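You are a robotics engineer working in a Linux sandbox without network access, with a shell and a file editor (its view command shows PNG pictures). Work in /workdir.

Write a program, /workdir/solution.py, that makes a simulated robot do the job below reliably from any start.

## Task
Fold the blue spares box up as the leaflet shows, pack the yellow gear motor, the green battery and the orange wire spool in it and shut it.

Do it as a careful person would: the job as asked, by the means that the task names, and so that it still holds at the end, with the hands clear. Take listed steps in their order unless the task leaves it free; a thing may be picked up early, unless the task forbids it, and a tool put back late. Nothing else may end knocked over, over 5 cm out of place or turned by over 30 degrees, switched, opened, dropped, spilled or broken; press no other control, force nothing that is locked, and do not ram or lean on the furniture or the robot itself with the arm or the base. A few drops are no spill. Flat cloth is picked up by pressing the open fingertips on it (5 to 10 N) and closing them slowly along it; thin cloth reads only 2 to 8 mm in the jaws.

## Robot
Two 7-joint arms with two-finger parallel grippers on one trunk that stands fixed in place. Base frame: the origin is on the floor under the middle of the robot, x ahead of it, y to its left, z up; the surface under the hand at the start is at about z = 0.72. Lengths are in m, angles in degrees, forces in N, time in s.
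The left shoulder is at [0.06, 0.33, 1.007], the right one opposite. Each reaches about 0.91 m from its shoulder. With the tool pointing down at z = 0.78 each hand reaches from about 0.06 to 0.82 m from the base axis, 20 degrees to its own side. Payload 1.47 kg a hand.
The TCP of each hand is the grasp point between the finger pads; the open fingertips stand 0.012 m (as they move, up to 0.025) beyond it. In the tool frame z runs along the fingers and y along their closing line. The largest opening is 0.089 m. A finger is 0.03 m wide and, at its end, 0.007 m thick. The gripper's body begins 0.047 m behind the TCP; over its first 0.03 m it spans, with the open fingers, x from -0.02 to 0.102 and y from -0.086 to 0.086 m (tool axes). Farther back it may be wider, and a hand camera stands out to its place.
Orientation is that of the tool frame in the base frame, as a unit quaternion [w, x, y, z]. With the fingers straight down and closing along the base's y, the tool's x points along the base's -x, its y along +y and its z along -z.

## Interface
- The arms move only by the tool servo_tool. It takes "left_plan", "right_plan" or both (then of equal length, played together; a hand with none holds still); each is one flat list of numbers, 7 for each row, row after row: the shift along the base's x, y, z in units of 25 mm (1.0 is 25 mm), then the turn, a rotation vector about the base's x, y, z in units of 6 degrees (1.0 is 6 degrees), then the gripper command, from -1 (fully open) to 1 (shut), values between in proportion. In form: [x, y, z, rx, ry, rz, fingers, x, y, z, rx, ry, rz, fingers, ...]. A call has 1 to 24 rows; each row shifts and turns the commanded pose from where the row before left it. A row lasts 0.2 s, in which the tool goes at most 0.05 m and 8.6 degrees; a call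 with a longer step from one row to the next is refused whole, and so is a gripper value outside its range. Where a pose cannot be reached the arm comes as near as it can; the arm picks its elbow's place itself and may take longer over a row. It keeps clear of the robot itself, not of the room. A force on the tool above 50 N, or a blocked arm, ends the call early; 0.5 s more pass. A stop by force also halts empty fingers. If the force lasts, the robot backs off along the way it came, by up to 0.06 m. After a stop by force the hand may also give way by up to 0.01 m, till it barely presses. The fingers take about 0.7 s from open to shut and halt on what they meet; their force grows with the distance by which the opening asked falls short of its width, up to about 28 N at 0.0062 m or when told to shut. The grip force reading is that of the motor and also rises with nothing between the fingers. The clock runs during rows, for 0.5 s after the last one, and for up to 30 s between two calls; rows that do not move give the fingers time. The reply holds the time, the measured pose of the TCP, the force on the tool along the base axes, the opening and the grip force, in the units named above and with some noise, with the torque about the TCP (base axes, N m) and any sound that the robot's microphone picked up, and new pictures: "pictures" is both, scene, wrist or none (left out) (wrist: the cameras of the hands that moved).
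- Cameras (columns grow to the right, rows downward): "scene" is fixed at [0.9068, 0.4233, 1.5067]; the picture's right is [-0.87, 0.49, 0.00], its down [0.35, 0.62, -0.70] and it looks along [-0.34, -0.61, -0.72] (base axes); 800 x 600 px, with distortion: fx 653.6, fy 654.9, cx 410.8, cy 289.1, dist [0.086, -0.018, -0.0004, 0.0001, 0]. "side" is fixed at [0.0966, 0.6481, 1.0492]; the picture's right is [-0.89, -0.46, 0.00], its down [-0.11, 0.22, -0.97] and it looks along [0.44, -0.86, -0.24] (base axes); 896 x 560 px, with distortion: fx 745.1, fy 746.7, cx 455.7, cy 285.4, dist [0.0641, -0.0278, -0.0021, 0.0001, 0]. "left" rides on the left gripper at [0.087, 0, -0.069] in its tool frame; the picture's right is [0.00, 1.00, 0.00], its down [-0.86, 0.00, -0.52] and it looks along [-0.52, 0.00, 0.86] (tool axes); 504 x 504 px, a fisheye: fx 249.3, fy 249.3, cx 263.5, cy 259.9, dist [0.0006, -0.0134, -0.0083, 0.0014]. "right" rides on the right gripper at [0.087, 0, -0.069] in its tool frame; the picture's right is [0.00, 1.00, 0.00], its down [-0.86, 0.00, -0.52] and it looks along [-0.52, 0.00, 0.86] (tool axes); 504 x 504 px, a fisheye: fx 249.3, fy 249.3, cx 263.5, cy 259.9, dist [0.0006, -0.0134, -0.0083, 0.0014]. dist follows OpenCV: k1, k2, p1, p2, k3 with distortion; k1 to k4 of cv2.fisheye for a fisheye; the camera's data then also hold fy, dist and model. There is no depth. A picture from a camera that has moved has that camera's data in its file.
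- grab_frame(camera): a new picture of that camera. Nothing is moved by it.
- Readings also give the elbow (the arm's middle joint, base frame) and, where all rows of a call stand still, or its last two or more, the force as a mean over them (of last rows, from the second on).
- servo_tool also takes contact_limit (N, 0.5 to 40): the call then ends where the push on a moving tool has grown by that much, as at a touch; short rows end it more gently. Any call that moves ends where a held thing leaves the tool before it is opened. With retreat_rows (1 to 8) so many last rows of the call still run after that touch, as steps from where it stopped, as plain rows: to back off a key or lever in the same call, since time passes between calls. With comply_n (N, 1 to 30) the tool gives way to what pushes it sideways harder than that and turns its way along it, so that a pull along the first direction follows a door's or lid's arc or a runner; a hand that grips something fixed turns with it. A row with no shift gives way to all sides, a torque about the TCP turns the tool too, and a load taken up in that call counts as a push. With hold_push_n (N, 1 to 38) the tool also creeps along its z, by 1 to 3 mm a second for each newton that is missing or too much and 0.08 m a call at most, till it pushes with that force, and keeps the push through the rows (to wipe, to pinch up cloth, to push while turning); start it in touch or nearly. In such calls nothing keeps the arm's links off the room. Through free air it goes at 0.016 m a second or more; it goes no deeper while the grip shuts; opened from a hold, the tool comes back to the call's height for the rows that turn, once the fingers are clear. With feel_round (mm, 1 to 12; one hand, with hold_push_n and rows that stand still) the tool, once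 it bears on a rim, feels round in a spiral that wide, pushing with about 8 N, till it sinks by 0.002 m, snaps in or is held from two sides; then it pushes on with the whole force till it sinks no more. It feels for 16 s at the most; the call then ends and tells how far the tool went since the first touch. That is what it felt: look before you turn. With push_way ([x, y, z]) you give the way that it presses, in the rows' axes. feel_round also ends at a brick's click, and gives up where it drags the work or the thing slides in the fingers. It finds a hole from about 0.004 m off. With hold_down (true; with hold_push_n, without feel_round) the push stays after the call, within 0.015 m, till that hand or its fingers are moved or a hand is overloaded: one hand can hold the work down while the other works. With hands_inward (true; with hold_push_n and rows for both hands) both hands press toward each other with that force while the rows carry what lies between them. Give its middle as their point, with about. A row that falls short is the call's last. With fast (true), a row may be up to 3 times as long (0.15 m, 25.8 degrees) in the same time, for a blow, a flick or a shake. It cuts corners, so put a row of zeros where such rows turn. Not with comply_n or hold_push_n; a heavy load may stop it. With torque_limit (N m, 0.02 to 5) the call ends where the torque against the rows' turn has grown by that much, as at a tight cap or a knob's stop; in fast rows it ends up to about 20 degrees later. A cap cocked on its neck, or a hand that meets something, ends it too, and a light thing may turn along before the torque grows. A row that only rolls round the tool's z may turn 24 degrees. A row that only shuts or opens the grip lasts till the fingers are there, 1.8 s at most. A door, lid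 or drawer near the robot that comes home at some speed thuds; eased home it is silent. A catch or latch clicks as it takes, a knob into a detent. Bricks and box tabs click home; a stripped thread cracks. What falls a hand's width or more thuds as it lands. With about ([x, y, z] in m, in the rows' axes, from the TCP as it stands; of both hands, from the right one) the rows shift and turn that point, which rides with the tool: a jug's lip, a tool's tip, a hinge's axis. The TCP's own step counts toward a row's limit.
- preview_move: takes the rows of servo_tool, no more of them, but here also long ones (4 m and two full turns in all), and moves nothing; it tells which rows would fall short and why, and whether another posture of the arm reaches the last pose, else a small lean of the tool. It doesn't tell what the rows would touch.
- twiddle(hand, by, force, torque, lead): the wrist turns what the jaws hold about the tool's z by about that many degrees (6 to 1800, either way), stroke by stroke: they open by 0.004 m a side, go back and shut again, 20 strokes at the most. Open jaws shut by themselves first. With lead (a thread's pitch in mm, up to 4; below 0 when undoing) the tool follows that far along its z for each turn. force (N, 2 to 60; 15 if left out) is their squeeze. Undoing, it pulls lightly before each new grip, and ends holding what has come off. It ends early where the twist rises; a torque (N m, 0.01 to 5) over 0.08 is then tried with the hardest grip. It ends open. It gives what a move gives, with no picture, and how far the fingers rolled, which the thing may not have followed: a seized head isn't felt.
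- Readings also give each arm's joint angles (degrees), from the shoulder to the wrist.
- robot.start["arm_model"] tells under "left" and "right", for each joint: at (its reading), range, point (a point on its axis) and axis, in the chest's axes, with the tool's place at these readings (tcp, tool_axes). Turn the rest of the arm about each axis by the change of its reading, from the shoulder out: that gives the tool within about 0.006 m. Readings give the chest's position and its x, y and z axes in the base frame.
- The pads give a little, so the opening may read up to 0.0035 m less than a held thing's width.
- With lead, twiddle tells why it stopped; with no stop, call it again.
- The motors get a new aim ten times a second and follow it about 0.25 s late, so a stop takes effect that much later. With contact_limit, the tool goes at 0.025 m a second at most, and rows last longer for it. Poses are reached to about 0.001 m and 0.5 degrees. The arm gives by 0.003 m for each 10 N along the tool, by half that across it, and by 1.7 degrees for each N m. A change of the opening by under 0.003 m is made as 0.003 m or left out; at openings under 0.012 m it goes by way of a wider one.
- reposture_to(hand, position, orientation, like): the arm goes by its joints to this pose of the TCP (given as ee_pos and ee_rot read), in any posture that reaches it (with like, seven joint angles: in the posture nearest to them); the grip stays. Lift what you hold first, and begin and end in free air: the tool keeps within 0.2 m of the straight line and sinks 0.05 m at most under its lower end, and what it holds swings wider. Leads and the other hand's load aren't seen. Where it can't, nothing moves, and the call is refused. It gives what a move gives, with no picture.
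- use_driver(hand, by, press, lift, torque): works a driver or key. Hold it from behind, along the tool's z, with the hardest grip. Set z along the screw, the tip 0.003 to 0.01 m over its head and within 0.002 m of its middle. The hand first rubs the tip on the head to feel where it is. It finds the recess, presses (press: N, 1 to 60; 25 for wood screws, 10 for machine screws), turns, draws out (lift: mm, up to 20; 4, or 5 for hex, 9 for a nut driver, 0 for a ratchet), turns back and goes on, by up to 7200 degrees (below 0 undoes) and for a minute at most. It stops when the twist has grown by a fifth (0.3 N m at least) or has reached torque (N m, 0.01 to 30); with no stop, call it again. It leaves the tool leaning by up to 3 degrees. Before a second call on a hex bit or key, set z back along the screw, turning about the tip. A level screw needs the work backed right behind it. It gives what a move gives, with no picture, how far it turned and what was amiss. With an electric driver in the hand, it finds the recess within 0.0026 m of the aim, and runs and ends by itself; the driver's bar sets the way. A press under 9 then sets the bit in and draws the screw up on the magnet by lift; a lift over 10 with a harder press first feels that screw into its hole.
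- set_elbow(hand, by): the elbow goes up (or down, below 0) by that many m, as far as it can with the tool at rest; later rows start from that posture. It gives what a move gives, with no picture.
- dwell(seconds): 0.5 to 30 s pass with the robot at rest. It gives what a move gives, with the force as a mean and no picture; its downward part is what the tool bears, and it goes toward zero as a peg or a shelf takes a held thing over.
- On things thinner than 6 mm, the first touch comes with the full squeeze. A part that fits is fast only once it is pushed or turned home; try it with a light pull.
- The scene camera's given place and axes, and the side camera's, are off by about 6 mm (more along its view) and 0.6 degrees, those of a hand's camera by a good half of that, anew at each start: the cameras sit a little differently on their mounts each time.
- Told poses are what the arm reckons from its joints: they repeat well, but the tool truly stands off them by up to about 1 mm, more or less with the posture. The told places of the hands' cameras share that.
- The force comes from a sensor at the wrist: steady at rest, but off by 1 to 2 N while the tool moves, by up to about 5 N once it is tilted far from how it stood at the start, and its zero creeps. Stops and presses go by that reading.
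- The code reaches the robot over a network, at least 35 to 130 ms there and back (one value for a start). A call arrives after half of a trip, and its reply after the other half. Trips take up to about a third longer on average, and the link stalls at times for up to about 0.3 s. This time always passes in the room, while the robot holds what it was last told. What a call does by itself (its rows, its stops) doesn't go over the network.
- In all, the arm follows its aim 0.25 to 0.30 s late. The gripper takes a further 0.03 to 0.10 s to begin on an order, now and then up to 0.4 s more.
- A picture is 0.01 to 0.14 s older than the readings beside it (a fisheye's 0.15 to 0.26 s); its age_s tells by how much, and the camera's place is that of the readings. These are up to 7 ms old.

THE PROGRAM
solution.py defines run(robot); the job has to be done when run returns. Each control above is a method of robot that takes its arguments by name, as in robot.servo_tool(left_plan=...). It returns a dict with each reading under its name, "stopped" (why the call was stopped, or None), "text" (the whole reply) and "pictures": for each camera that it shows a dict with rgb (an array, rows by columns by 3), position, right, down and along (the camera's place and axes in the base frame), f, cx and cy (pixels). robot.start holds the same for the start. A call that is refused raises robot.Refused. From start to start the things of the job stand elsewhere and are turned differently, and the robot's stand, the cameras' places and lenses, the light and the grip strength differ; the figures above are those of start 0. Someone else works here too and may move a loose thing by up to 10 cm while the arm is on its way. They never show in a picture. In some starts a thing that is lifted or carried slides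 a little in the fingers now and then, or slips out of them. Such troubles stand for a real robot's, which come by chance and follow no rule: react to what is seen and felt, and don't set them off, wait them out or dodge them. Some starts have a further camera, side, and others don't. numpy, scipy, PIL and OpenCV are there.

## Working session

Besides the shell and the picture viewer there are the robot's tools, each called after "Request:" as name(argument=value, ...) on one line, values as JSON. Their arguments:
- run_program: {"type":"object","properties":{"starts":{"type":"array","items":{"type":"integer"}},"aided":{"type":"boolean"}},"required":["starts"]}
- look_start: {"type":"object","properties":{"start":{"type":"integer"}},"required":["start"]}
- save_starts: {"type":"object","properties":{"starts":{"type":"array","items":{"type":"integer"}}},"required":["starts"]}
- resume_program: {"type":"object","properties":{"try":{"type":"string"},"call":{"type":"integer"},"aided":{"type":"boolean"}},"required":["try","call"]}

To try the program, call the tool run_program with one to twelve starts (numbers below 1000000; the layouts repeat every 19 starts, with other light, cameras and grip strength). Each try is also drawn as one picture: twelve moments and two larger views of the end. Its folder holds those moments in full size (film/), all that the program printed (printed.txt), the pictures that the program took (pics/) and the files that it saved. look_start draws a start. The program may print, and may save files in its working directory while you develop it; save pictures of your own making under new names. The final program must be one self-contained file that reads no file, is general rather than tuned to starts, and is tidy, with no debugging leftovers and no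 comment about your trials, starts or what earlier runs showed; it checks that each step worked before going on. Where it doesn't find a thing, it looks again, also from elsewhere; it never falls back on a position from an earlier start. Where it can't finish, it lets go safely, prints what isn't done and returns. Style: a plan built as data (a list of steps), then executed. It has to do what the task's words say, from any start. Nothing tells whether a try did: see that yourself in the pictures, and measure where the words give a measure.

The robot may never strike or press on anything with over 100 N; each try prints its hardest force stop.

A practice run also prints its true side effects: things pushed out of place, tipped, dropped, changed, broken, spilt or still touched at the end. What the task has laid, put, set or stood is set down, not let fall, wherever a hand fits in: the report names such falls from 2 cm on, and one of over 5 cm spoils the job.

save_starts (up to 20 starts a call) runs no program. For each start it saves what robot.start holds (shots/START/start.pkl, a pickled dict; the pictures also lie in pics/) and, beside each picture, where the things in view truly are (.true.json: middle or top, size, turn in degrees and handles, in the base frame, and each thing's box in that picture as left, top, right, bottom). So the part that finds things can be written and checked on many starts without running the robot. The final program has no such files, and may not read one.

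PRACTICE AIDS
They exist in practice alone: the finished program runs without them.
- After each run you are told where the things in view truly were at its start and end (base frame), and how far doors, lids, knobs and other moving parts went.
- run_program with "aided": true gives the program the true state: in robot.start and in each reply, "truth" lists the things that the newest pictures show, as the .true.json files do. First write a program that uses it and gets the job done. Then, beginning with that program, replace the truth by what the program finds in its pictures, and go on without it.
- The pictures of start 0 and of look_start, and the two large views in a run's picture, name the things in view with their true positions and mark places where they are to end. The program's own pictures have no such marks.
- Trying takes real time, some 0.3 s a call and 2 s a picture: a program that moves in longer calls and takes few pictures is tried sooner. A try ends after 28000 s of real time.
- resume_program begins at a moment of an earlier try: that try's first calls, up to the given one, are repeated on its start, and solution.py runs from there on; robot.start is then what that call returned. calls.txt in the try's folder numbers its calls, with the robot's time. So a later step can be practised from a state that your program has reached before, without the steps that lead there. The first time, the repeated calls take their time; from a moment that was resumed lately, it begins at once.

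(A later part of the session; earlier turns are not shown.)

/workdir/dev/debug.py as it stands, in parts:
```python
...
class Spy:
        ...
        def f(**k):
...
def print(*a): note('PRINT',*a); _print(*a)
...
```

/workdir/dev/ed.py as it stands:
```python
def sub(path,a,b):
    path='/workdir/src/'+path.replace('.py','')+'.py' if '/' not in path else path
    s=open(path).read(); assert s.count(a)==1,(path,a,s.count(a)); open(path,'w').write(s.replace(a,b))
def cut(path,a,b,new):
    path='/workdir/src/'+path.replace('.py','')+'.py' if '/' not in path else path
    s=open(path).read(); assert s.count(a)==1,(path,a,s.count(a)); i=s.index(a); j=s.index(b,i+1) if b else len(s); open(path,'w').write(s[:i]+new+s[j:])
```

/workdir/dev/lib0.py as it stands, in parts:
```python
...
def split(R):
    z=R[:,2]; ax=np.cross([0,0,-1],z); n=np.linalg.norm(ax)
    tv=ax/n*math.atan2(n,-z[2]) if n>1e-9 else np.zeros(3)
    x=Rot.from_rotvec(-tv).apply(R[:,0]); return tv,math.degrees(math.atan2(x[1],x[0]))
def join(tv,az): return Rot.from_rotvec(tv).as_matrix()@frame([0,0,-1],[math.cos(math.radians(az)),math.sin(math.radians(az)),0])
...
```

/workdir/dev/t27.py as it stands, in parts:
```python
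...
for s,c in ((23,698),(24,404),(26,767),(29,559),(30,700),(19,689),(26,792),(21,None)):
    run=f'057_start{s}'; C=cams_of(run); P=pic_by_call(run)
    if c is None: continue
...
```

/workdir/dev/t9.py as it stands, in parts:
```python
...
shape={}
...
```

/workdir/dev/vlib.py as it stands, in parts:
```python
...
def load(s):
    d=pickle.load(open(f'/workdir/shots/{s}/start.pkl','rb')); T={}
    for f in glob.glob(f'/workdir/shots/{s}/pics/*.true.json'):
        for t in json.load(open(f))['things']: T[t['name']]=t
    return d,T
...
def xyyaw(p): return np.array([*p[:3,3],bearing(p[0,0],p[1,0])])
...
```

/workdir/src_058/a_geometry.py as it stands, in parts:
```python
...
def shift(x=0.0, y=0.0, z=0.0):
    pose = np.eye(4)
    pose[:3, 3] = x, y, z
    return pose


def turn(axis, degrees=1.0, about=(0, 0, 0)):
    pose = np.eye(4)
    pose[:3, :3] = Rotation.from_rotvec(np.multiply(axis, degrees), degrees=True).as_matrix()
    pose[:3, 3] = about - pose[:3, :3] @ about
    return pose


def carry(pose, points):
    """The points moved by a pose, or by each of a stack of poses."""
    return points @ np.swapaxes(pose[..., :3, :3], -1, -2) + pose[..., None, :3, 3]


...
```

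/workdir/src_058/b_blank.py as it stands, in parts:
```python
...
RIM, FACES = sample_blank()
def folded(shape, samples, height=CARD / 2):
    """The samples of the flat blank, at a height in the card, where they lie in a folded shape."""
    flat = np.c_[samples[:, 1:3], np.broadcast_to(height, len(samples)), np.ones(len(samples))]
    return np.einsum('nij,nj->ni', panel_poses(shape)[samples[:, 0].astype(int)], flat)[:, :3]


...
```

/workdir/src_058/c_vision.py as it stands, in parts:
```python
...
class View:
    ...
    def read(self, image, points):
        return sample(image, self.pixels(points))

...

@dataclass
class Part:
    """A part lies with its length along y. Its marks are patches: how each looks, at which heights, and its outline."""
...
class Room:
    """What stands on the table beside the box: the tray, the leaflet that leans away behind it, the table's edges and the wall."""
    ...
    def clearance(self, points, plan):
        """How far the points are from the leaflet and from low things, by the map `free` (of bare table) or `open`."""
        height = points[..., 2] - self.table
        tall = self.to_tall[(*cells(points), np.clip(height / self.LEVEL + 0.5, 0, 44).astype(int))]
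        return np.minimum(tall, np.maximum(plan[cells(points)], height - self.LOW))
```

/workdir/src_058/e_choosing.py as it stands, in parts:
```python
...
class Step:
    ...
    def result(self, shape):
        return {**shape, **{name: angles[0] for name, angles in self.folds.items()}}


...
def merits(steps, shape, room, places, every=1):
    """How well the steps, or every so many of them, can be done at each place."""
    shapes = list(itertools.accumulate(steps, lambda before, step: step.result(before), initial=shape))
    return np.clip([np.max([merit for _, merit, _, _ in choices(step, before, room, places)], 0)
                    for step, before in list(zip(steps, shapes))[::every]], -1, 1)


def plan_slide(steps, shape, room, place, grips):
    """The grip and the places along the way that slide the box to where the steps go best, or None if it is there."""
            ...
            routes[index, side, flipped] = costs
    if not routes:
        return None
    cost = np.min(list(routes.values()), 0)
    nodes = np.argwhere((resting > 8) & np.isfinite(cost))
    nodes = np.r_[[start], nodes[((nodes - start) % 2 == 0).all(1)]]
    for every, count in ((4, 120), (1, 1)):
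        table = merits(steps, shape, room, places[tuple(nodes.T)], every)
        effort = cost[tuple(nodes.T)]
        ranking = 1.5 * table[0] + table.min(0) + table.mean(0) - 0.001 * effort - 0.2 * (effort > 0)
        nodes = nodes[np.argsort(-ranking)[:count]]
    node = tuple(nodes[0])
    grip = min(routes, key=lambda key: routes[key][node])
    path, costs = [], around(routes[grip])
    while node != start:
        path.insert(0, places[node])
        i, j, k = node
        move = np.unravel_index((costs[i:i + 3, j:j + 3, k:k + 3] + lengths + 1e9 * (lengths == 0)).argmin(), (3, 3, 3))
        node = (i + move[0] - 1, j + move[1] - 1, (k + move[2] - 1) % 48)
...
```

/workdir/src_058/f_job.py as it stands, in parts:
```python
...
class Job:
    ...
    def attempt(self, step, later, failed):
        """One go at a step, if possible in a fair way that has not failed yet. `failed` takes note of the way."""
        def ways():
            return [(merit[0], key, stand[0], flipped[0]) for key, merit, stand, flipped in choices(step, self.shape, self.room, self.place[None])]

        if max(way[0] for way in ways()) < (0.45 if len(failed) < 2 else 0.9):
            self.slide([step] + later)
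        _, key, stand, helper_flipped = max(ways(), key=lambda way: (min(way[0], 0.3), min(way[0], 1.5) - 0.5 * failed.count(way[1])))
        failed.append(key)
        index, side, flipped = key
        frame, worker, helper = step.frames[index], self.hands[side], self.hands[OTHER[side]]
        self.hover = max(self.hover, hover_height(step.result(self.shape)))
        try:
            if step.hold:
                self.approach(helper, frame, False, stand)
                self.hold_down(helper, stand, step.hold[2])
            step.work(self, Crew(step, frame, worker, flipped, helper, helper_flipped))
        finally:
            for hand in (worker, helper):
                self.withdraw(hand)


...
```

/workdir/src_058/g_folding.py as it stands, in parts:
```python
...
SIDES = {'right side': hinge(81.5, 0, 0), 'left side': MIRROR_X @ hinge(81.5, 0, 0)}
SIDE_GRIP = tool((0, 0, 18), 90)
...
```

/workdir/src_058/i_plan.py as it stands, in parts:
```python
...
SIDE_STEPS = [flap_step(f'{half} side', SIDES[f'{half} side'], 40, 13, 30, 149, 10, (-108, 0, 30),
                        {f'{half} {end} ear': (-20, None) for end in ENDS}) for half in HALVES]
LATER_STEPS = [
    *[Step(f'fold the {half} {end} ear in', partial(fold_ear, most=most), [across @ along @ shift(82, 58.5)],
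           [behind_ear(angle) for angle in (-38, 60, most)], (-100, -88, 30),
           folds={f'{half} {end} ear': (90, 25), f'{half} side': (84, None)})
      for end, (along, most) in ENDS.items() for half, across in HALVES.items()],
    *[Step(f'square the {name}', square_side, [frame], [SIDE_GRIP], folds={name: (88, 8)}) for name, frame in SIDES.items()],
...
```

```bash
cd /workdir && head -34 runs/058_start37/log.txt | cut -c1-260; sed -n 270,285p runs/058_start37/calls.txt | cut -c1-400; ls runs/058_start37 | head -30; grep -B3 -A2 REFUSED runs/057_start20/log.txt | cut -c1-250
```

```text
  41    58 survey [395.1 275.2 720.  -44.2] err[ 0.9 -0.3  0.   0.1] [2625    4] edge 195.0 wall -640.0
  41    58 STEP fold the right side
  44    66   over left [199   0] [-14 -12   2 153  38  53 140]
  51    77   crew right   merit [0.9] [ 0.4 -0.3 -0.9]  hold F [-0.6 -1.3 30. ]
  94   150   look [394.6 276.4 720.  -44.1] err[ 0.9 -0.   0.   0.4] [733   6] RS 89/91 RFE -28/-28 RBE -27/-28?
  94   150 STEP fold the left side
  94   150   slide ((0, 'left', 0), 10, array([434.6, 236.4, 720. ,  30.9]), array([ 0.4, -0. ,  0.4,  0.8, -0.1,  1. ,  1. ,  0.1,  0.4,  0.3,  0.5, -0. ,  0.1,  0.4,  1. ,  0.7,  0.6,  0.5])) 2.0s
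  98   160   over left [231   2] [ 13  -1   2 139   0  42  61]
 110   179   look [436.5 235.6 720.   31. ] err[ 0.4 -0.6  0.   0.2] [668   1] RS 89/90? RFE -28/-28? RBE -27/-28
 113   183   over right [205   5] [46 47  0 72 34 57 -2]
 120   195   crew left  mirror merit [0.4] [-0.   0.5 -0.9]  hold F [ 2.  -0.6 30.5]
 159   260   look [438.5 237.5 720.   30.3] err[ 0.3 -0.8  0.   0.1] [638  11] RS 89/90? RFE -28/-28? RBE -27/-28 LS 89/90 LFE -25/-25 LBE -25/-25?
 159   260 STEP fold the right front ear in
 159   260   slide ((0, 'left', 0), 10, array([358.5, 277.5, 720. , -44.7]), array([ 0.8, -0.2,  0.3,  0. ,  1. ,  0.2, -0.3,  1. ,  0.7, -0. ,  0.2,  0.5,  1. ,  0.1,  0.8,  0.5,  0.2])) 2.5s
 163   271   over left [216   2] [  5   5   1 130   0  44 126]
 175   290   look [359.2 276.6 720.  -44.1] err[1.2 0.6 0.  0.4] [707   5] RS 89/90 RFE -28/-28 RBE -27/-28? LS 89/89 LFE -25/-25? LBE -25/-25
 178   294   over left [194   4] [-17 -14   1 154  36  54 -41]
 185   305   crew right flip mirror merit [0.8] [ 0.4  0.4 -0.9]  hold F [ 0.9  0.2 29.3]
 201   337   look [359.1 276.5 720.  -44. ] err[1.2 0.4 0.  0.4] [679   4] RS 79/80 RFE 90/91 RBE -27/-28? LS 89/89 LFE -25/-25? LBE -25/-25
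 201   337 STEP fold the left front ear in
 201   337   slide ((0, 'left', 0), 6, array([439.1, 236.5, 720. ,   1. ]), array([ 0.8,  0.7, -0. ,  1. ,  1. , -0. ,  1. ,  0.6,  0.5, -0. ,  0.6,  1. ,  1. ,  0.8,  0.6,  0.5])) 2.0s
 205   346   over left [220   0] [ 16  -7   1 146   0  41  63]
 217   365   look [440.2 235.9 720.    1.2] err[1.2 0.1 0.  0.2] [722  15] RS 79/90? RFE 90/91 RBE -27/-28? LS 89/89? LFE -25/-25 LBE -25/-25?
 220   371   over left [179   0] [ -4  14   1 119  21  70 121]
 227   382   crew right flip  merit [0.9] [ 0.4  0.4 -0.9]  hold F [ 0.4  0.7 29.8]
 243   417   look [440.3 235.8 720.    1.1] err[ 1.4 -0.4  0.   0.1] [715   5] RS 79/90? RFE 90/91 RBE -27/-28? LS 80/80? LFE 89/88 LBE -25/-25?
 243   417 STEP fold the right back ear in
 246   421   over right [189   0] [ 60  33   2  96 -41  43 -89]
 253   432   crew left   merit [0.7] [ 0.5 -0.  -0.9]  hold F [-0.8 -2.  28.3]
 270   469   look [440.6 236.8 720.    1.1] err[0.7 0.  0.  0.1] [651   1] RS 79/80? RFE 90/91 RBE 89/97? LS 80/80? LFE 89/88 LBE -25/-25?
 270   469 STEP fold the left back ear in
 270   469   slide None 1.8s
 273   477   over left [162   0] [ -76  -18   90  136 -151  -16  -95]
 280   488   crew right  mirror merit [-0.] [-0.5  0.  -0.9]  hold F [-0.  -0.5 29.6]
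270 469.5 s grab_frame
271 475.7 s reposture_to
272 476.7 s servo_tool
273 476.8 s grab_frame
274 478.2 s servo_tool
275 480.6 s servo_tool
276 482.4 s servo_tool
277 483.8 s servo_tool
278 485.3 s servo_tool
279 486.7 s servo_tool
280 488.1 s servo_tool
281 489.5 s servo_tool
282 490.6 s servo_tool
283 492.2 s servo_tool
284 496.3 s reposture_to
285 498.1 s reposture_to
calls.txt
film
film.png
log.txt
looks.pkl
pics
printed.txt
room.pkl
solution.py
state_159.pkl
state_201.pkl
state_243.pkl
state_270.pkl
state_41.pkl
state_94.pkl
trace.txt
 736  1268   slide ((0, 'right', 1), 4, array([299.5, 273.8, 720.3, 172.5]), array([1. , 1. , 0.1])) 1.2s
 740  1276   over right [236   2] [ 68  47   1  54  -1  78 -27]
 746  1286    >> right hand out of reach, approached as far as the arm can: row 2 (row 2: the arm would meet the other arm; short by 0.024 m and 0.0 degrees)
 747  1286 REFUSED reposture_to it found no way there; nothing moved
 749  1288 REFUSED reposture_to it found no way there; nothing moved
 750  1289    >> right hand out of reach, approached as far as the arm can: row 1 (row 1: the arm would meet the other arm; short by 0.019 m and 0.0 degrees)
 756  1293   look [300.7 274.8 720.3 172.2] err[-1.   1.1  0.3 -0.2] [340   1] LS 91/90? LFE 90/90 LBE 92/96? RS 90/90 RFE 92/90 RBE 91/97? FW 90/89 WT 86/85 IW 95/94 BW 46/42? lid -4/1 RW 91/92 LW 94/92 tuck 61/56
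```

```bash
cd /workdir && for s in 32 36 42; do echo == $s;  n=$(grep -m1 REFUSED runs/058_start$s/log.txt | awk '{print $1}'); grep -E "^ *($((n-4))|$((n-3))|$((n-2))|$((n-1))|$n|$((n+1))|$((n+2)))\b" runs/058_start$s/calls.txt | cut -c1-330; done
```

```text
== 32
719 1203.1 s grab_frame
720 1205.5 s reposture_to
721 1207.4 s reposture_to
722 1208.2 s servo_tool
723 1208.3 s grab_frame
724 1211.0 s servo_tool
725 1213.6 s reposture_to
== 36
640 1120.0 s grab_frame
641 1123.5 s reposture_to
642 1127.1 s reposture_to
643 1128.7 s servo_tool
644 1128.8 s grab_frame
645 1131.6 s servo_tool
646 1135.3 s reposture_to
== 42
662 1149.9 s grab_frame
663 1152.5 s reposture_to
664 1154.7 s reposture_to
665 1156.3 s servo_tool
666 1156.4 s grab_frame
667 1159.2 s servo_tool
668 1161.4 s reposture_to
```

```bash
cd /workdir && cat dev/t8.py; cat dev/vlib.py | head -60; cat dev/smoke.py; cat build.sh
```

```text
exec(open('/workdir/dev/vlib.py').read())
import sys
def rooms():
    for s in (2,5,8,18):
        V,cams=runviews(f'045_start{s}',1,28); p=truepose(s)
        q,_=fit(V,p,{},cameras=list(cams.values()),reaches=(12,8,5,3,2,2)); yield s,Room(V,q),q
for s,R,q in rooms():
    t=time.time(); first=[merits([st],{},R,q[None])[0,0] for st in SIDE_STEPS]; k=int(np.argmax(first))
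    shape=SIDE_STEPS[k].result({}); steps=[SIDE_STEPS[1-k]]+LATER_STEPS
    print(s,xyyaw(q),'first',np.round(first,2),'here',merits(steps,shape,R,q[None])[:,0],round(time.time()-t,1)); t=time.time()
    plan=plan_slide(steps,shape,R,q,[SIDE_STEPS[k].frames[0]@SIDE_GRIP])
    if plan: print('   ',plan[:3],len(plan[3]),xyyaw(plan[3][-1]),merits(steps,shape,R,plan[3][-1][None])[:,0],round(time.time()-t,1))
    else: print('none',time.time()-t)
import glob,json,pickle,os,time
from PIL import Image
src=''.join(open('/workdir/src/'+f).read() for f in sorted(os.listdir('/workdir/src')) if f.endswith('.py'))
exec(compile(src,'all.py','exec'))
np.set_printoptions(suppress=True,linewidth=200,precision=2)
def loadpic(path):
    p=json.load(open(path.replace('.png','.json'))); p['rgb']=np.array(Image.open(path).convert('RGB')); return p
def load(s):
    d=pickle.load(open(f'/workdir/shots/{s}/start.pkl','rb')); T={}
    for f in glob.glob(f'/workdir/shots/{s}/pics/*.true.json'):
        for t in json.load(open(f))['things']: T[t['name']]=t
    return d,T
def runviews(run,lo=0,hi=10**6,cams=None):
    cams=cams if cams is not None else {}
    V=[]
    for f in sorted(glob.glob(f'/workdir/runs/{run}/pics/*.png'),key=lambda f:int(os.path.basename(f).split('_')[0])):
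        n,c=os.path.basename(f)[:-4].split('_')
        if lo<=int(n)<=hi and c!='side':
            v=View(cams.setdefault(c,Camera()),loadpic(f)); v.name=c; v.n=int(n); V.append(v)
    return V,cams
def xyyaw(p): return np.array([*p[:3,3],bearing(p[0,0],p[1,0])])
def draw(view,place,shape,scale=2,crop=True):
    im=cv2.resize(view.lens['rgb'],None,fx=scale,fy=scale,interpolation=cv2.INTER_CUBIC)
    w,f,sp,n=view.silhouette(place,shape); off,ag=view.edges(sp,n,2)
    for p,o,a in zip(sp,off,ag): cv2.circle(im,tuple(np.int32(np.rint((p+0.5)*scale-0.5))),1,(0,255,0) if np.isfinite(o) else (255,0,0) if a else (255,255,0),-1)
    if crop and len(sp):
        c=(sp.min(0)+sp.max(0))/2*scale; r=(sp.max(0)-sp.min(0)).max()/2*scale+20
        im=cv2.warpAffine(im,np.float32([[250/r,0,250-c[0]*250/r],[0,250/r,250-c[1]*250/r]]),(500,500),flags=cv2.INTER_AREA)
    return im
def sheet(ims,path,n=4):
    ims=list(ims)
    while len(ims)%n: ims.append(ims[0]*0)
    cv2.imwrite(path,np.vstack([np.hstack(ims[i:i+n]) for i in range(0,len(ims),n)])[...,::-1])
MID={'front wall':(0,-82.1),'wall top':(0,-105.9),'inner wall':(0,-129),'back wall':(0,82),'lid':(0,159),'lid flap':(0,232.5)}
PIV={'front wall':(0,-61.5),'wall top':(0,-102.5),'inner wall':(0,-109.3),'back wall':(0,61.5),'lid':(0,102.6),'lid flap':(0,215.5)}
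for sd,sg in (('left',-1),('right',1)):
    PIV.update({sd+' side':(81.5*sg,0),sd+' front ear':(102.6*sg,-58.3),sd+' back ear':(102.6*sg,58.3),sd+' lid wing':(77*sg,159.4)})
def truepose(s):
    T=load(s)[1]; A=[(0,0)]; B=[T['blue spares box']['centre'][:2]]
    for k,v in PIV.items():
        if 'blue spares box '+k in T: A.append(v); B.append(T['blue spares box '+k]['pivot'][:2])
    A=np.array(A,float); B=np.array(B)*1000; a=A-A.mean(0); b=B-B.mean(0)
    yaw=bearing((a*b).sum(),(a[:,0]*b[:,1]-a[:,1]*b[:,0]).sum()); R=turn(Z,yaw)
    return shift(*(B.mean(0)-R[:2,:2]@A.mean(0)),720.0)@R
"""Run the built dev solution.py against a fake robot with random readings, to catch Python errors."""
import os,sys,random,pickle,zlib,collections,traceback,glob
os.makedirs('/tmp/smoke',exist_ok=True); os.chdir('/tmp/smoke'); [os.remove(f) for f in glob.glob('*')]
exec(compile(open('/workdir/solution.py').read(),'solution.py','exec'))
rng=np.random.default_rng(int(sys.argv[1]) if len(sys.argv)>1 else 0)
class Fake:
    class Refused(Exception): pass
    def __init__(s):
        s.p={k:tool((400,y,950))@shift(z=-TIP) for k,y in (('left',300),('right',-300))}; s.g={'left':0,'right':0}; s.t=0; s.start=s.reply()
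    def reply(s,stopped=None):
        o={'stopped':stopped,'text':'heard: click' if rng.random()<.03 else '','time_s':s.t}
        for k,p in s.p.items():
            o[k+'_ee_pos']=p[:3,3]/1000; o[k+'_ee_rot']=np.roll(Rotation.from_matrix(p[:3,:3]).as_quat(),1); o[k+'_ft_force']=rng.normal(0,8,3)
            o[k+'_finger_gap']=(max(s.g[k],getattr(s,'w',0) if rng.random()<.9 else 0))/1000; o[k+'_joint angles']=np.zeros(7)
        return o
    def servo_tool(s,**k):
        stop='contact_limit' in k and rng.random()<(.9 if k['contact_limit']<=4 else .1)
        for side in s.p:
            if side+'_plan' in k:
                R=np.reshape(k[side+'_plan'],(-1,7)); assert 1<=len(R)<=24 and np.isfinite(R).all() and abs(R[:,6]).max()<=1,R
                assert norm(R[:,:3]).max()<=2 and norm(R[:,3:6]).max()*6<=8.6,R
                for r in R: s.p[side]=shift(*r[:3]*25)@turn(r[3:6]*6,1,s.p[side][:3,3])@s.p[side]; s.g[side]=(1-r[6])/2*WIDE
        return s.reply('as much as was asked' if stop else 'blocked' if rng.random()<.004 else None)
    def reposture_to(s,hand,position,orientation,like):
        if rng.random()<.03: raise s.Refused('no way')
        p=shift(*np.array(position)*1000); p[:3,:3]=Rotation.from_quat(np.roll(orientation,-1)).as_matrix(); s.p[hand]=p; return s.reply()
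    def dwell(s,seconds): assert .5<=seconds<=30; return s.reply()
    def grab_frame(s,camera): return {'pictures':{camera:None},'text':''}
class View:
    def __init__(s,*a): pass
    def overlap(s,*a): return rng.random()*100
fit=lambda v,p,s,*a,**k:(p,s); search=lambda *a:D.job.place; _agreement=lambda *a:np.array([2000.,0]); spot_part=lambda *a:np.array([500,-200,720.]) if rng.random()<.7 else None
_find_part=lambda v,part,near,*a:shift(*near) if rng.random()<.85 else None
_ps=_plan_slide; _plan_slide=lambda *a:_ps(*a) if rng.random()<.05 else None
d='/workdir/runs/055_start14'; room=Room.__new__(Room); vars(room).update(pickle.loads(zlib.decompress(open(d+'/room.pkl','rb').read()))); room.to_tall=np.float32(room.to_tall)
Room=lambda *a:room; _print=lambda *a:C.update([' '.join(map(str,a))[:70]]); C=collections.Counter()
fake=Fake(); D.count=0; job=Job(Spy(fake)); job.place=shift(450,100,720)
try: find_blank(job)
except Setback: job.room=room
plan=SIDE_STEPS+LATER_STEPS; STOP=None; MAXSTEPS=999; shape={}
for i,step in enumerate(plan):
    for rep in range(2):
        job.shape=dict(shape); job.place=shift(450,100,720); fake.w=PARTS[step.part].length if step.part else 0
        try: perform(job,step,plan[i+1:])
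        except Setback as e: pass
    shape=step.result(shape)
sys.stdout.write('ok %d calls, %d kinds of trouble\n'%(D.calls,len(C)))
#!/bin/bash
# ./build.sh            -> final program;  ./build.sh dev "STOP=...;..." -> with harness
cd /workdir; cat src/*.py > solution.py
if [ "$1" = dev ]; then echo -e "\nSTOP=None; MAXSTEPS=99; RESUME=None; TRACE=True\n$2" >> solution.py; cat dev/debug.py >> solution.py; fi
python3 -c "import ast;ast.parse(open('/workdir/solution.py').read())" && wc -l solution.py
```

View /workdir/runs/058_start37/film.png

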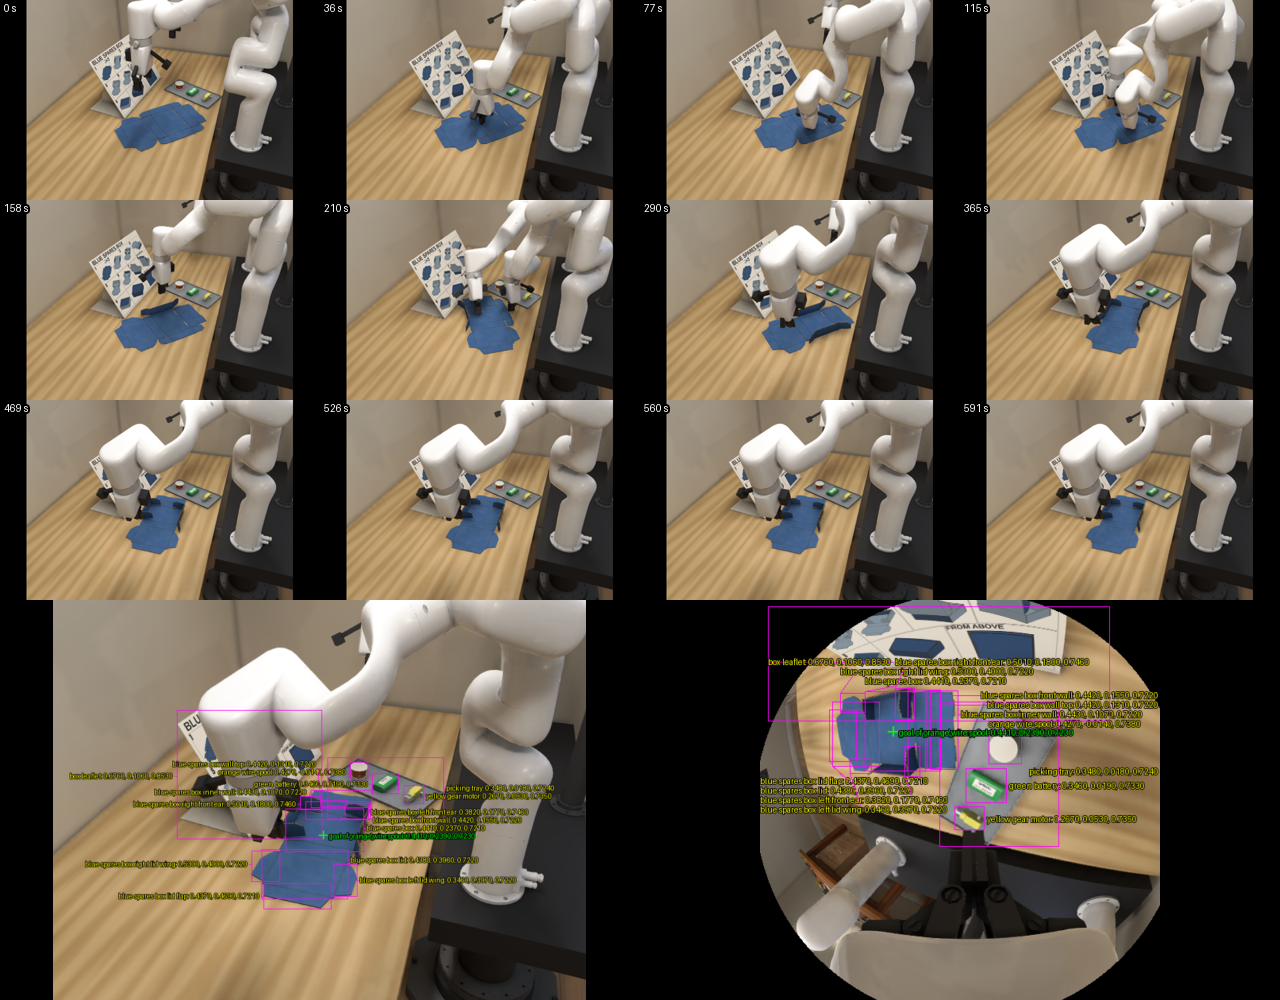

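```bash
cd /workdir && cat > dev/t40.py <<'EOF'
exec(open('/workdir/dev/vlib.py').read())
import zlib,sys
def loadroom(d):
    room=Room.__new__(Room); vars(room).update(pickle.loads(zlib.decompress(open(f'/workdir/runs/{d}/room.pkl','rb').read()))); room.to_tall=np.float32(room.to_tall); return room
def loadstate(d,n):
    st=pickle.load(open(f'/workdir/runs/{d}/state_{n}.pkl','rb')); every=SIDE_STEPS+LATER_STEPS
    return st,[s for n in st['plan'] for s in every if s.name==n]
if __name__=='__main__':
    d,n=sys.argv[1],int(sys.argv[2]); room=loadroom(d); st,steps=loadstate(d,n); room.parts=st['parts']; shape=st['shape']; place=st['place']
    print(steps[0].name,xyyaw(place))
    rim=folded(shape,RIM[::4])
    for yaw in range(-180,180,15):
        P=np.array([shift(x,y,720)@turn(Z,yaw) for x in range(260,640,20) for y in range(-100,460,20)])
        ok=room.clearance(carry(P,rim),room.free).min(-1)>8
        if ok.any():
            m=merits(steps[:1],shape,room,P[ok])[0]; print(yaw,ok.sum(),(m>0.3).sum(),m.max().round(2),P[ok][m.argmax()][:2,3])
        else: print(yaw,'none')
EOF
python3 dev/t40.py 058_start37 270
```

```text
fold the left back ear in [440.62 236.8  720.     1.06]
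-180 41 17 0.4 [360. 400.]
-165 33 23 0.7 [380. 340.]
-150 25 19 0.92 [380. 360.]
-135 10 7 0.78 [360. 400.]
-120 1 0 0.23 [380. 440.]
-105 3 2 0.46 [360. 400.]
-90 8 6 0.78 [380. 420.]
-75 40 12 0.7 [400. 400.]
-60 49 28 0.8 [480. 360.]
-45 72 44 0.7 [480. 380.]
-30 92 24 0.46 [480. 340.]
-15 104 11 0.38 [500. 360.]
0 97 0 0.23 [500. 340.]
15 65 0 0.03 [460. 380.]
30 37 0 -0.02 [420. 300.]
45 23 1 0.46 [420. 220.]
60 11 0 0.01 [440. 360.]
75 4 0 -0.37 [460. 400.]
90 14 0 -0.88 [460. 420.]
105 23 0 -0.08 [460. 380.]
120 26 0 0.01 [460. 340.]
135 40 0 0.15 [420. 340.]
150 43 0 -0.0 [460. 380.]
165 47 0 0.26 [460. 340.]
```

```bash
cd /workdir
nproc; cat > dev/t41.py <<'EOF'
"""planner only: walk the plan on recorded rooms"""
__name__='x'
exec(open('/workdir/dev/t40.py').read())
from multiprocessing import Pool
def walk(a):
    d,seed=a
    n=min(int(f.split('_')[-1][:-4]) for f in glob.glob(f'/workdir/runs/{d}/state_*.pkl'))
    room=loadroom(d); st,steps=loadstate(d,n); room.parts=st['parts']; shape={}; place=st['place']; out=[]; slides=0; low=9; packed=False
    if seed:
        rng=np.random.default_rng(seed)
        for _ in range(200):
            p=shift(*rng.uniform(-70,70,2))@place@turn(Z,rng.uniform(-15,15))
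            if room.clearance(carry(p,folded({},RIM[::4])),room.free).min()>0: place=p; break
        steps[:2]=sorted(SIDE_STEPS,key=lambda s:-merits([s],{},room,place[None]).item())
    for i,s in enumerate(steps):
        m=merits([s],shape,room,place[None]).item()
        if m<0.45:
            fr=[f for nme,f in SIDES.items() if shape.get(nme,0)>72]; grip=shift(z=15*packed)@SIDE_GRIP
            plan=plan_slide(steps[i:],shape,room,place,[f@grip for f in fr])
            if plan: place=plan[3][-1]; slides+=1; out.append('>'); m=merits([s],shape,room,place[None]).item()
        out.append('%.1f'%m); low=min(low,m); shape=s.result(shape); packed|=bool(s.part)
    return d,seed,slides,low,' '.join(out).replace('1.0','1').replace('0.','.').replace('> ','>')
runs=[f'057_start{s}' for s in range(24,31)]+[f'058_start{s}' for s in range(31,43)]
import __main__; __main__.walk=walk; walk.__module__='__main__'
with Pool(os.cpu_count()) as p: R=p.map(walk,[(d,int(sys.argv[1]) if len(sys.argv)>1 else 0) for d in runs],1)
for r in R: print(r[0][4:],r[2],'%.2f'%r[3],r[4])
print('slides',sum(r[2] for r in R),'lows',np.sort([r[3] for r in R]))
EOF
time OMP_NUM_THREADS=1 OPENBLAS_NUM_THREADS=1 python3 dev/t41.py
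```

```text
2
start24 2 0.49 1 .5 1 .7 .7 1 1 1 >.7 1 .7 .8 >.6 .7 1 1 .8 .7 .5
start25 5 0.49 1 .7 1 >1 1 >.6 1 1 >.7 .9 .9 1 >1 .9 .5 >1 1 1 1
start26 5 0.48 1 >.5 >.9 .7 1 .6 1 1 .5 >1 .9 >1 >.7 .7 1 1 .9 1 .9
start27 4 0.47 .5 >.9 1 .9 1 >1 1 .8 >.8 .5 .5 .6 >.8 .5 .5 1 1 1 .5
start28 4 0.71 .8 >.9 .7 1 1 >1 1 1 >.7 1 .8 1 >.9 .7 1 1 1 1 .7
start29 6 0.49 1 >.9 >1 1 1 >1 1 1 .6 >1 .9 .8 >.7 >1 1 1 .5 1 .5
start30 1 0.50 1 .8 1 .5 .9 .5 1 1 >.8 .8 .7 .7 .5 .5 .8 1 1 1 .7
start31 5 0.52 .6 >.7 >1 1 1 >1 1 1 >.8 1 .6 .8 >1 1 .5 .7 .7 .5 .7
start32 3 0.53 .5 .5 1 >.9 1 .6 1 1 >.8 >.9 .8 .8 .7 .6 .9 1 1 1 .9
start33 4 0.49 .6 .5 >1 .9 1 >1 1 1 >.8 .9 .5 .8 >.5 .9 .6 .6 1 1 .6
start34 3 0.49 .8 .5 .8 .9 .5 .7 1 1 >.6 1 .8 .6 >1 .8 >1 1 1 1 .5
start35 4 0.51 .8 >.9 >1 1 1 >1 1 1 .5 >1 .8 .7 .6 .6 1 1 1 1 .5
start36 5 0.49 1 .5 .7 1 >1 .9 1 .9 >.8 >1 .8 .9 >1 1 .5 .6 .7 .5 >1
start37 7 0.14 .9 >.4 >.8 >1 .9 >.1 .6 1 >.5 1 .5 .5 >.6 .5 >1 1 1 1 .5
start38 3 0.53 1 >.7 >1 .6 .9 .5 1 1 >.6 .6 .8 .9 .6 .6 .6 1 .5 1 .7
start39 6 0.45 .6 >.9 .7 1 1 >1 .9 .9 >.8 .9 >1 .5 >.9 .8 >1 1 .9 .9 .9
start40 3 0.48 1 >.5 1 1 1 >1 1 1 .5 >1 .9 .7 .7 .6 1 1 1 1 .5
start41 4 0.18 .2 >.9 1 1 1 >.9 1 1 >.8 1 .7 .9 >.9 .6 .8 1 1 1 .5
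start42 2 0.44 .8 >.4 .8 .8 1 .5 1 1 .8 1 .8 .9 >1 .9 .6 1 1 1 .5
slides 76 lows [0.14 0.18 0.44 0.45 0.47 0.48 0.48 0.49 0.49 0.49 0.49 0.49 0.49 0.5  0.51 0.52 0.53 0.53 0.71]
real	1m42.372s
user	3m2.114s
sys	0m15.037s
```

```bash
cd /workdir && python3 - <<'EOF'
exec(open('/workdir/dev/ed.py').read())
sub('e_choosing','''        effort = cost[tuple(nodes.T)]
        ranking = 1.5 * table[0] + table.min(0) + table.mean(0) - 0.001 * effort - 0.2 * (effort > 0)
''','''        effort, outlook = cost[tuple(nodes.T)], np.maximum(table, -0.1)
        ranking = 1.5 * table[0] + 4 * np.minimum(table[0], FAIR) + outlook.min(0) + outlook.mean(0) - 0.001 * effort - 0.2 * (effort > 0)
''')
sub('e_choosing','''@dataclass
class Step:''','''FAIR = 0.45    # the merit from which a step is done where the box stands


@dataclass
class Step:''')
sub('f_job','(0.45 if len(failed) < 2 else 0.9)','(FAIR if len(failed) < 2 else 2 * FAIR)')
EOF
time OMP_NUM_THREADS=1 OPENBLAS_NUM_THREADS=1 python3 dev/t41.py;  OMP_NUM_THREADS=1 OPENBLAS_NUM_THREADS=1 python3 dev/t41.py 5
```

```text
start24 2 0.49 1 .5 1 .7 .7 1 1 1 >.7 1 .7 .8 >.6 .7 1 1 .8 .7 .5
start25 5 0.49 1 .7 1 >1 1 >.6 1 1 >.7 .9 .9 1 >1 .9 .5 >1 1 1 1
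start26 5 0.48 1 >.9 >.9 .7 1 .6 1 1 .5 >1 .9 >1 >.7 .7 1 1 .9 1 .9
start27 4 0.47 .5 >.9 1 .9 1 >1 1 .8 >.8 .5 .5 .6 >.8 .5 .5 1 1 1 .5
start28 4 0.71 .8 >.9 .7 1 1 >1 1 1 >.7 1 .8 1 >.9 .7 1 1 1 1 .7
start29 6 0.49 1 >.9 >1 1 1 >1 1 1 .5 >1 .9 .8 >1 .9 >1 1 1 1 .7
start30 1 0.50 1 .8 1 .5 .9 .5 1 1 >.8 .8 .7 .7 .5 .5 .8 1 1 1 .7
start31 5 0.52 .6 >.9 >1 1 1 >1 1 1 >.8 1 .6 .8 >1 1 .5 .7 .7 .5 .7
start32 3 0.53 .5 .5 1 >.9 1 .6 1 1 >.8 >.9 .8 .8 .7 .6 .9 1 1 1 .9
start33 4 0.49 .6 .5 >1 .9 1 >1 1 1 >.8 .9 .5 .8 >.5 .9 .6 .6 1 1 .6
start34 3 0.49 .8 .5 .8 .9 .5 .7 1 1 >.6 1 .8 .6 >1 .7 >1 1 1 1 .5
start35 3 0.47 .8 >.8 1 1 .5 1 1 1 >.8 .5 .6 .7 .5 >.9 1 1 1 1 1
start36 5 0.49 1 .5 .7 1 >1 .9 1 .9 >.8 >1 .8 .9 >1 1 .5 .6 .7 .5 >1
start37 9 0.49 .9 >.7 >1 >1 1 >1 .5 .8 >.8 .5 >.8 >1 .7 >.9 .8 1 1 1 >1
start38 3 0.53 1 >.7 >1 .6 .9 .5 1 1 >.6 .6 .8 .9 .6 .6 .6 1 .5 1 .7
start39 6 0.45 .6 >.9 .7 1 1 >1 1 .9 >.8 .9 >1 .5 >.9 .8 >1 1 .9 .9 .9
start40 3 0.54 1 >.9 1 .8 .7 1 1 1 >.8 >1 .9 .7 .7 .6 1 1 1 1 .5
start41 4 0.18 .2 >.9 1 1 1 >.9 1 1 >.8 1 .7 .9 >.9 .6 .8 1 1 1 .5
start42 3 0.53 .8 >.8 1 .6 1 .5 1 1 >.8 1 .8 1 >1 .9 .6 1 1 1 .5
slides 78 lows [0.18 0.45 0.47 0.47 0.48 0.49 0.49 0.49 0.49 0.49 0.49 0.49 0.5  0.52 0.53 0.53 0.53 0.54 0.71]
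start24 2 0.51 1 .8 1 .6 .5 1 1 1 >.7 1 .7 .8 >.6 .7 1 1 .8 .6 .5
start25 4 0.56 .7 >.9 1 1 1 >.6 1 1 >.7 .9 .9 1 >.6 .8 .9 .9 1 1 1
start26 5 0.36 .4 >.9 1 .8 .8 >1 1 1 >.8 .5 .6 >1 >1 1 .7 1 1 1 .5
start27 6 0.47 .8 >.8 >1 >1 .7 >1 1 .9 >.8 1 .6 .8 >.9 .5 .5 1 1 1 .5
start28 4 0.68 1 >.9 1 .7 .8 >1 1 1 >.7 1 .8 1 >.9 .7 1 1 1 1 .9
start29 6 0.57 1 >.9 >1 1 1 >1 1 .9 >.8 1 .6 .8 >1 .9 >1 1 1 1 .8
start30 1 0.50 .9 >.7 1 .5 1 .6 1 1 .8 .8 .7 .7 .5 .5 .8 1 1 1 .7
start31 5 0.53 .7 >.9 >.9 1 1 >1 1 1 >.8 1 .6 .8 >1 1 .5 .7 .7 .5 .6
start32 5 0.49 .5 >.9 >1 >1 1 .9 .9 1 >.8 >1 .9 .7 .7 .7 1 1 1 1 1
start33 6 0.51 .9 >.9 >1 .7 1 >1 1 1 >.8 .9 .5 .5 >1 .9 >1 1 1 1 .5
start34 3 0.49 .8 .5 .8 .9 .5 .7 1 1 >.6 1 .8 .6 >1 .7 >1 1 1 1 .5
start35 4 0.07 .1 >.9 1 1 1 >1 1 .9 >.7 .5 .6 .6 .5 >.9 .8 1 1 1 .9
start36 5 0.61 1 .6 .8 .7 >1 .9 1 .9 >.8 >1 .8 .9 >1 .7 >1 1 1 1 1
start37 9 0.38 .4 >.7 >1 >1 .7 >.9 >1 1 >.8 .5 >.8 >1 .6 >.7 1 1 .5 1 .5
start38 4 0.55 .9 >.9 >1 .7 .9 .5 1 1 >.6 .6 .8 .9 .6 .6 .6 1 >1 1 1
start39 6 0.39 .4 >.9 .7 1 1 >1 1 1 >.8 1 >1 1 >1 .6 >1 1 .9 1 .8
start40 4 0.57 1 >.9 1 1 .6 1 1 1 >.8 1 .7 .9 >1 .8 >1 .8 1 .9 1
start41 2 0.49 .9 .5 >1 .9 1 .5 1 1 .5 1 .7 .7 >.9 .6 .8 1 1 1 .5
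start42 2 0.48 .9 >.8 1 .6 1 .5 1 1 >.8 .5 .7 .8 .8 .5 .5 1 .7 1 .5
slides 83 lows [0.07 0.36 0.38 0.39 0.47 0.48 0.49 0.49 0.49 0.5  0.51 0.51 0.53 0.55 0.56 0.57 0.57 0.61 0.68]
real	1m48.013s
user	3m11.964s
sys	0m15.640s
```

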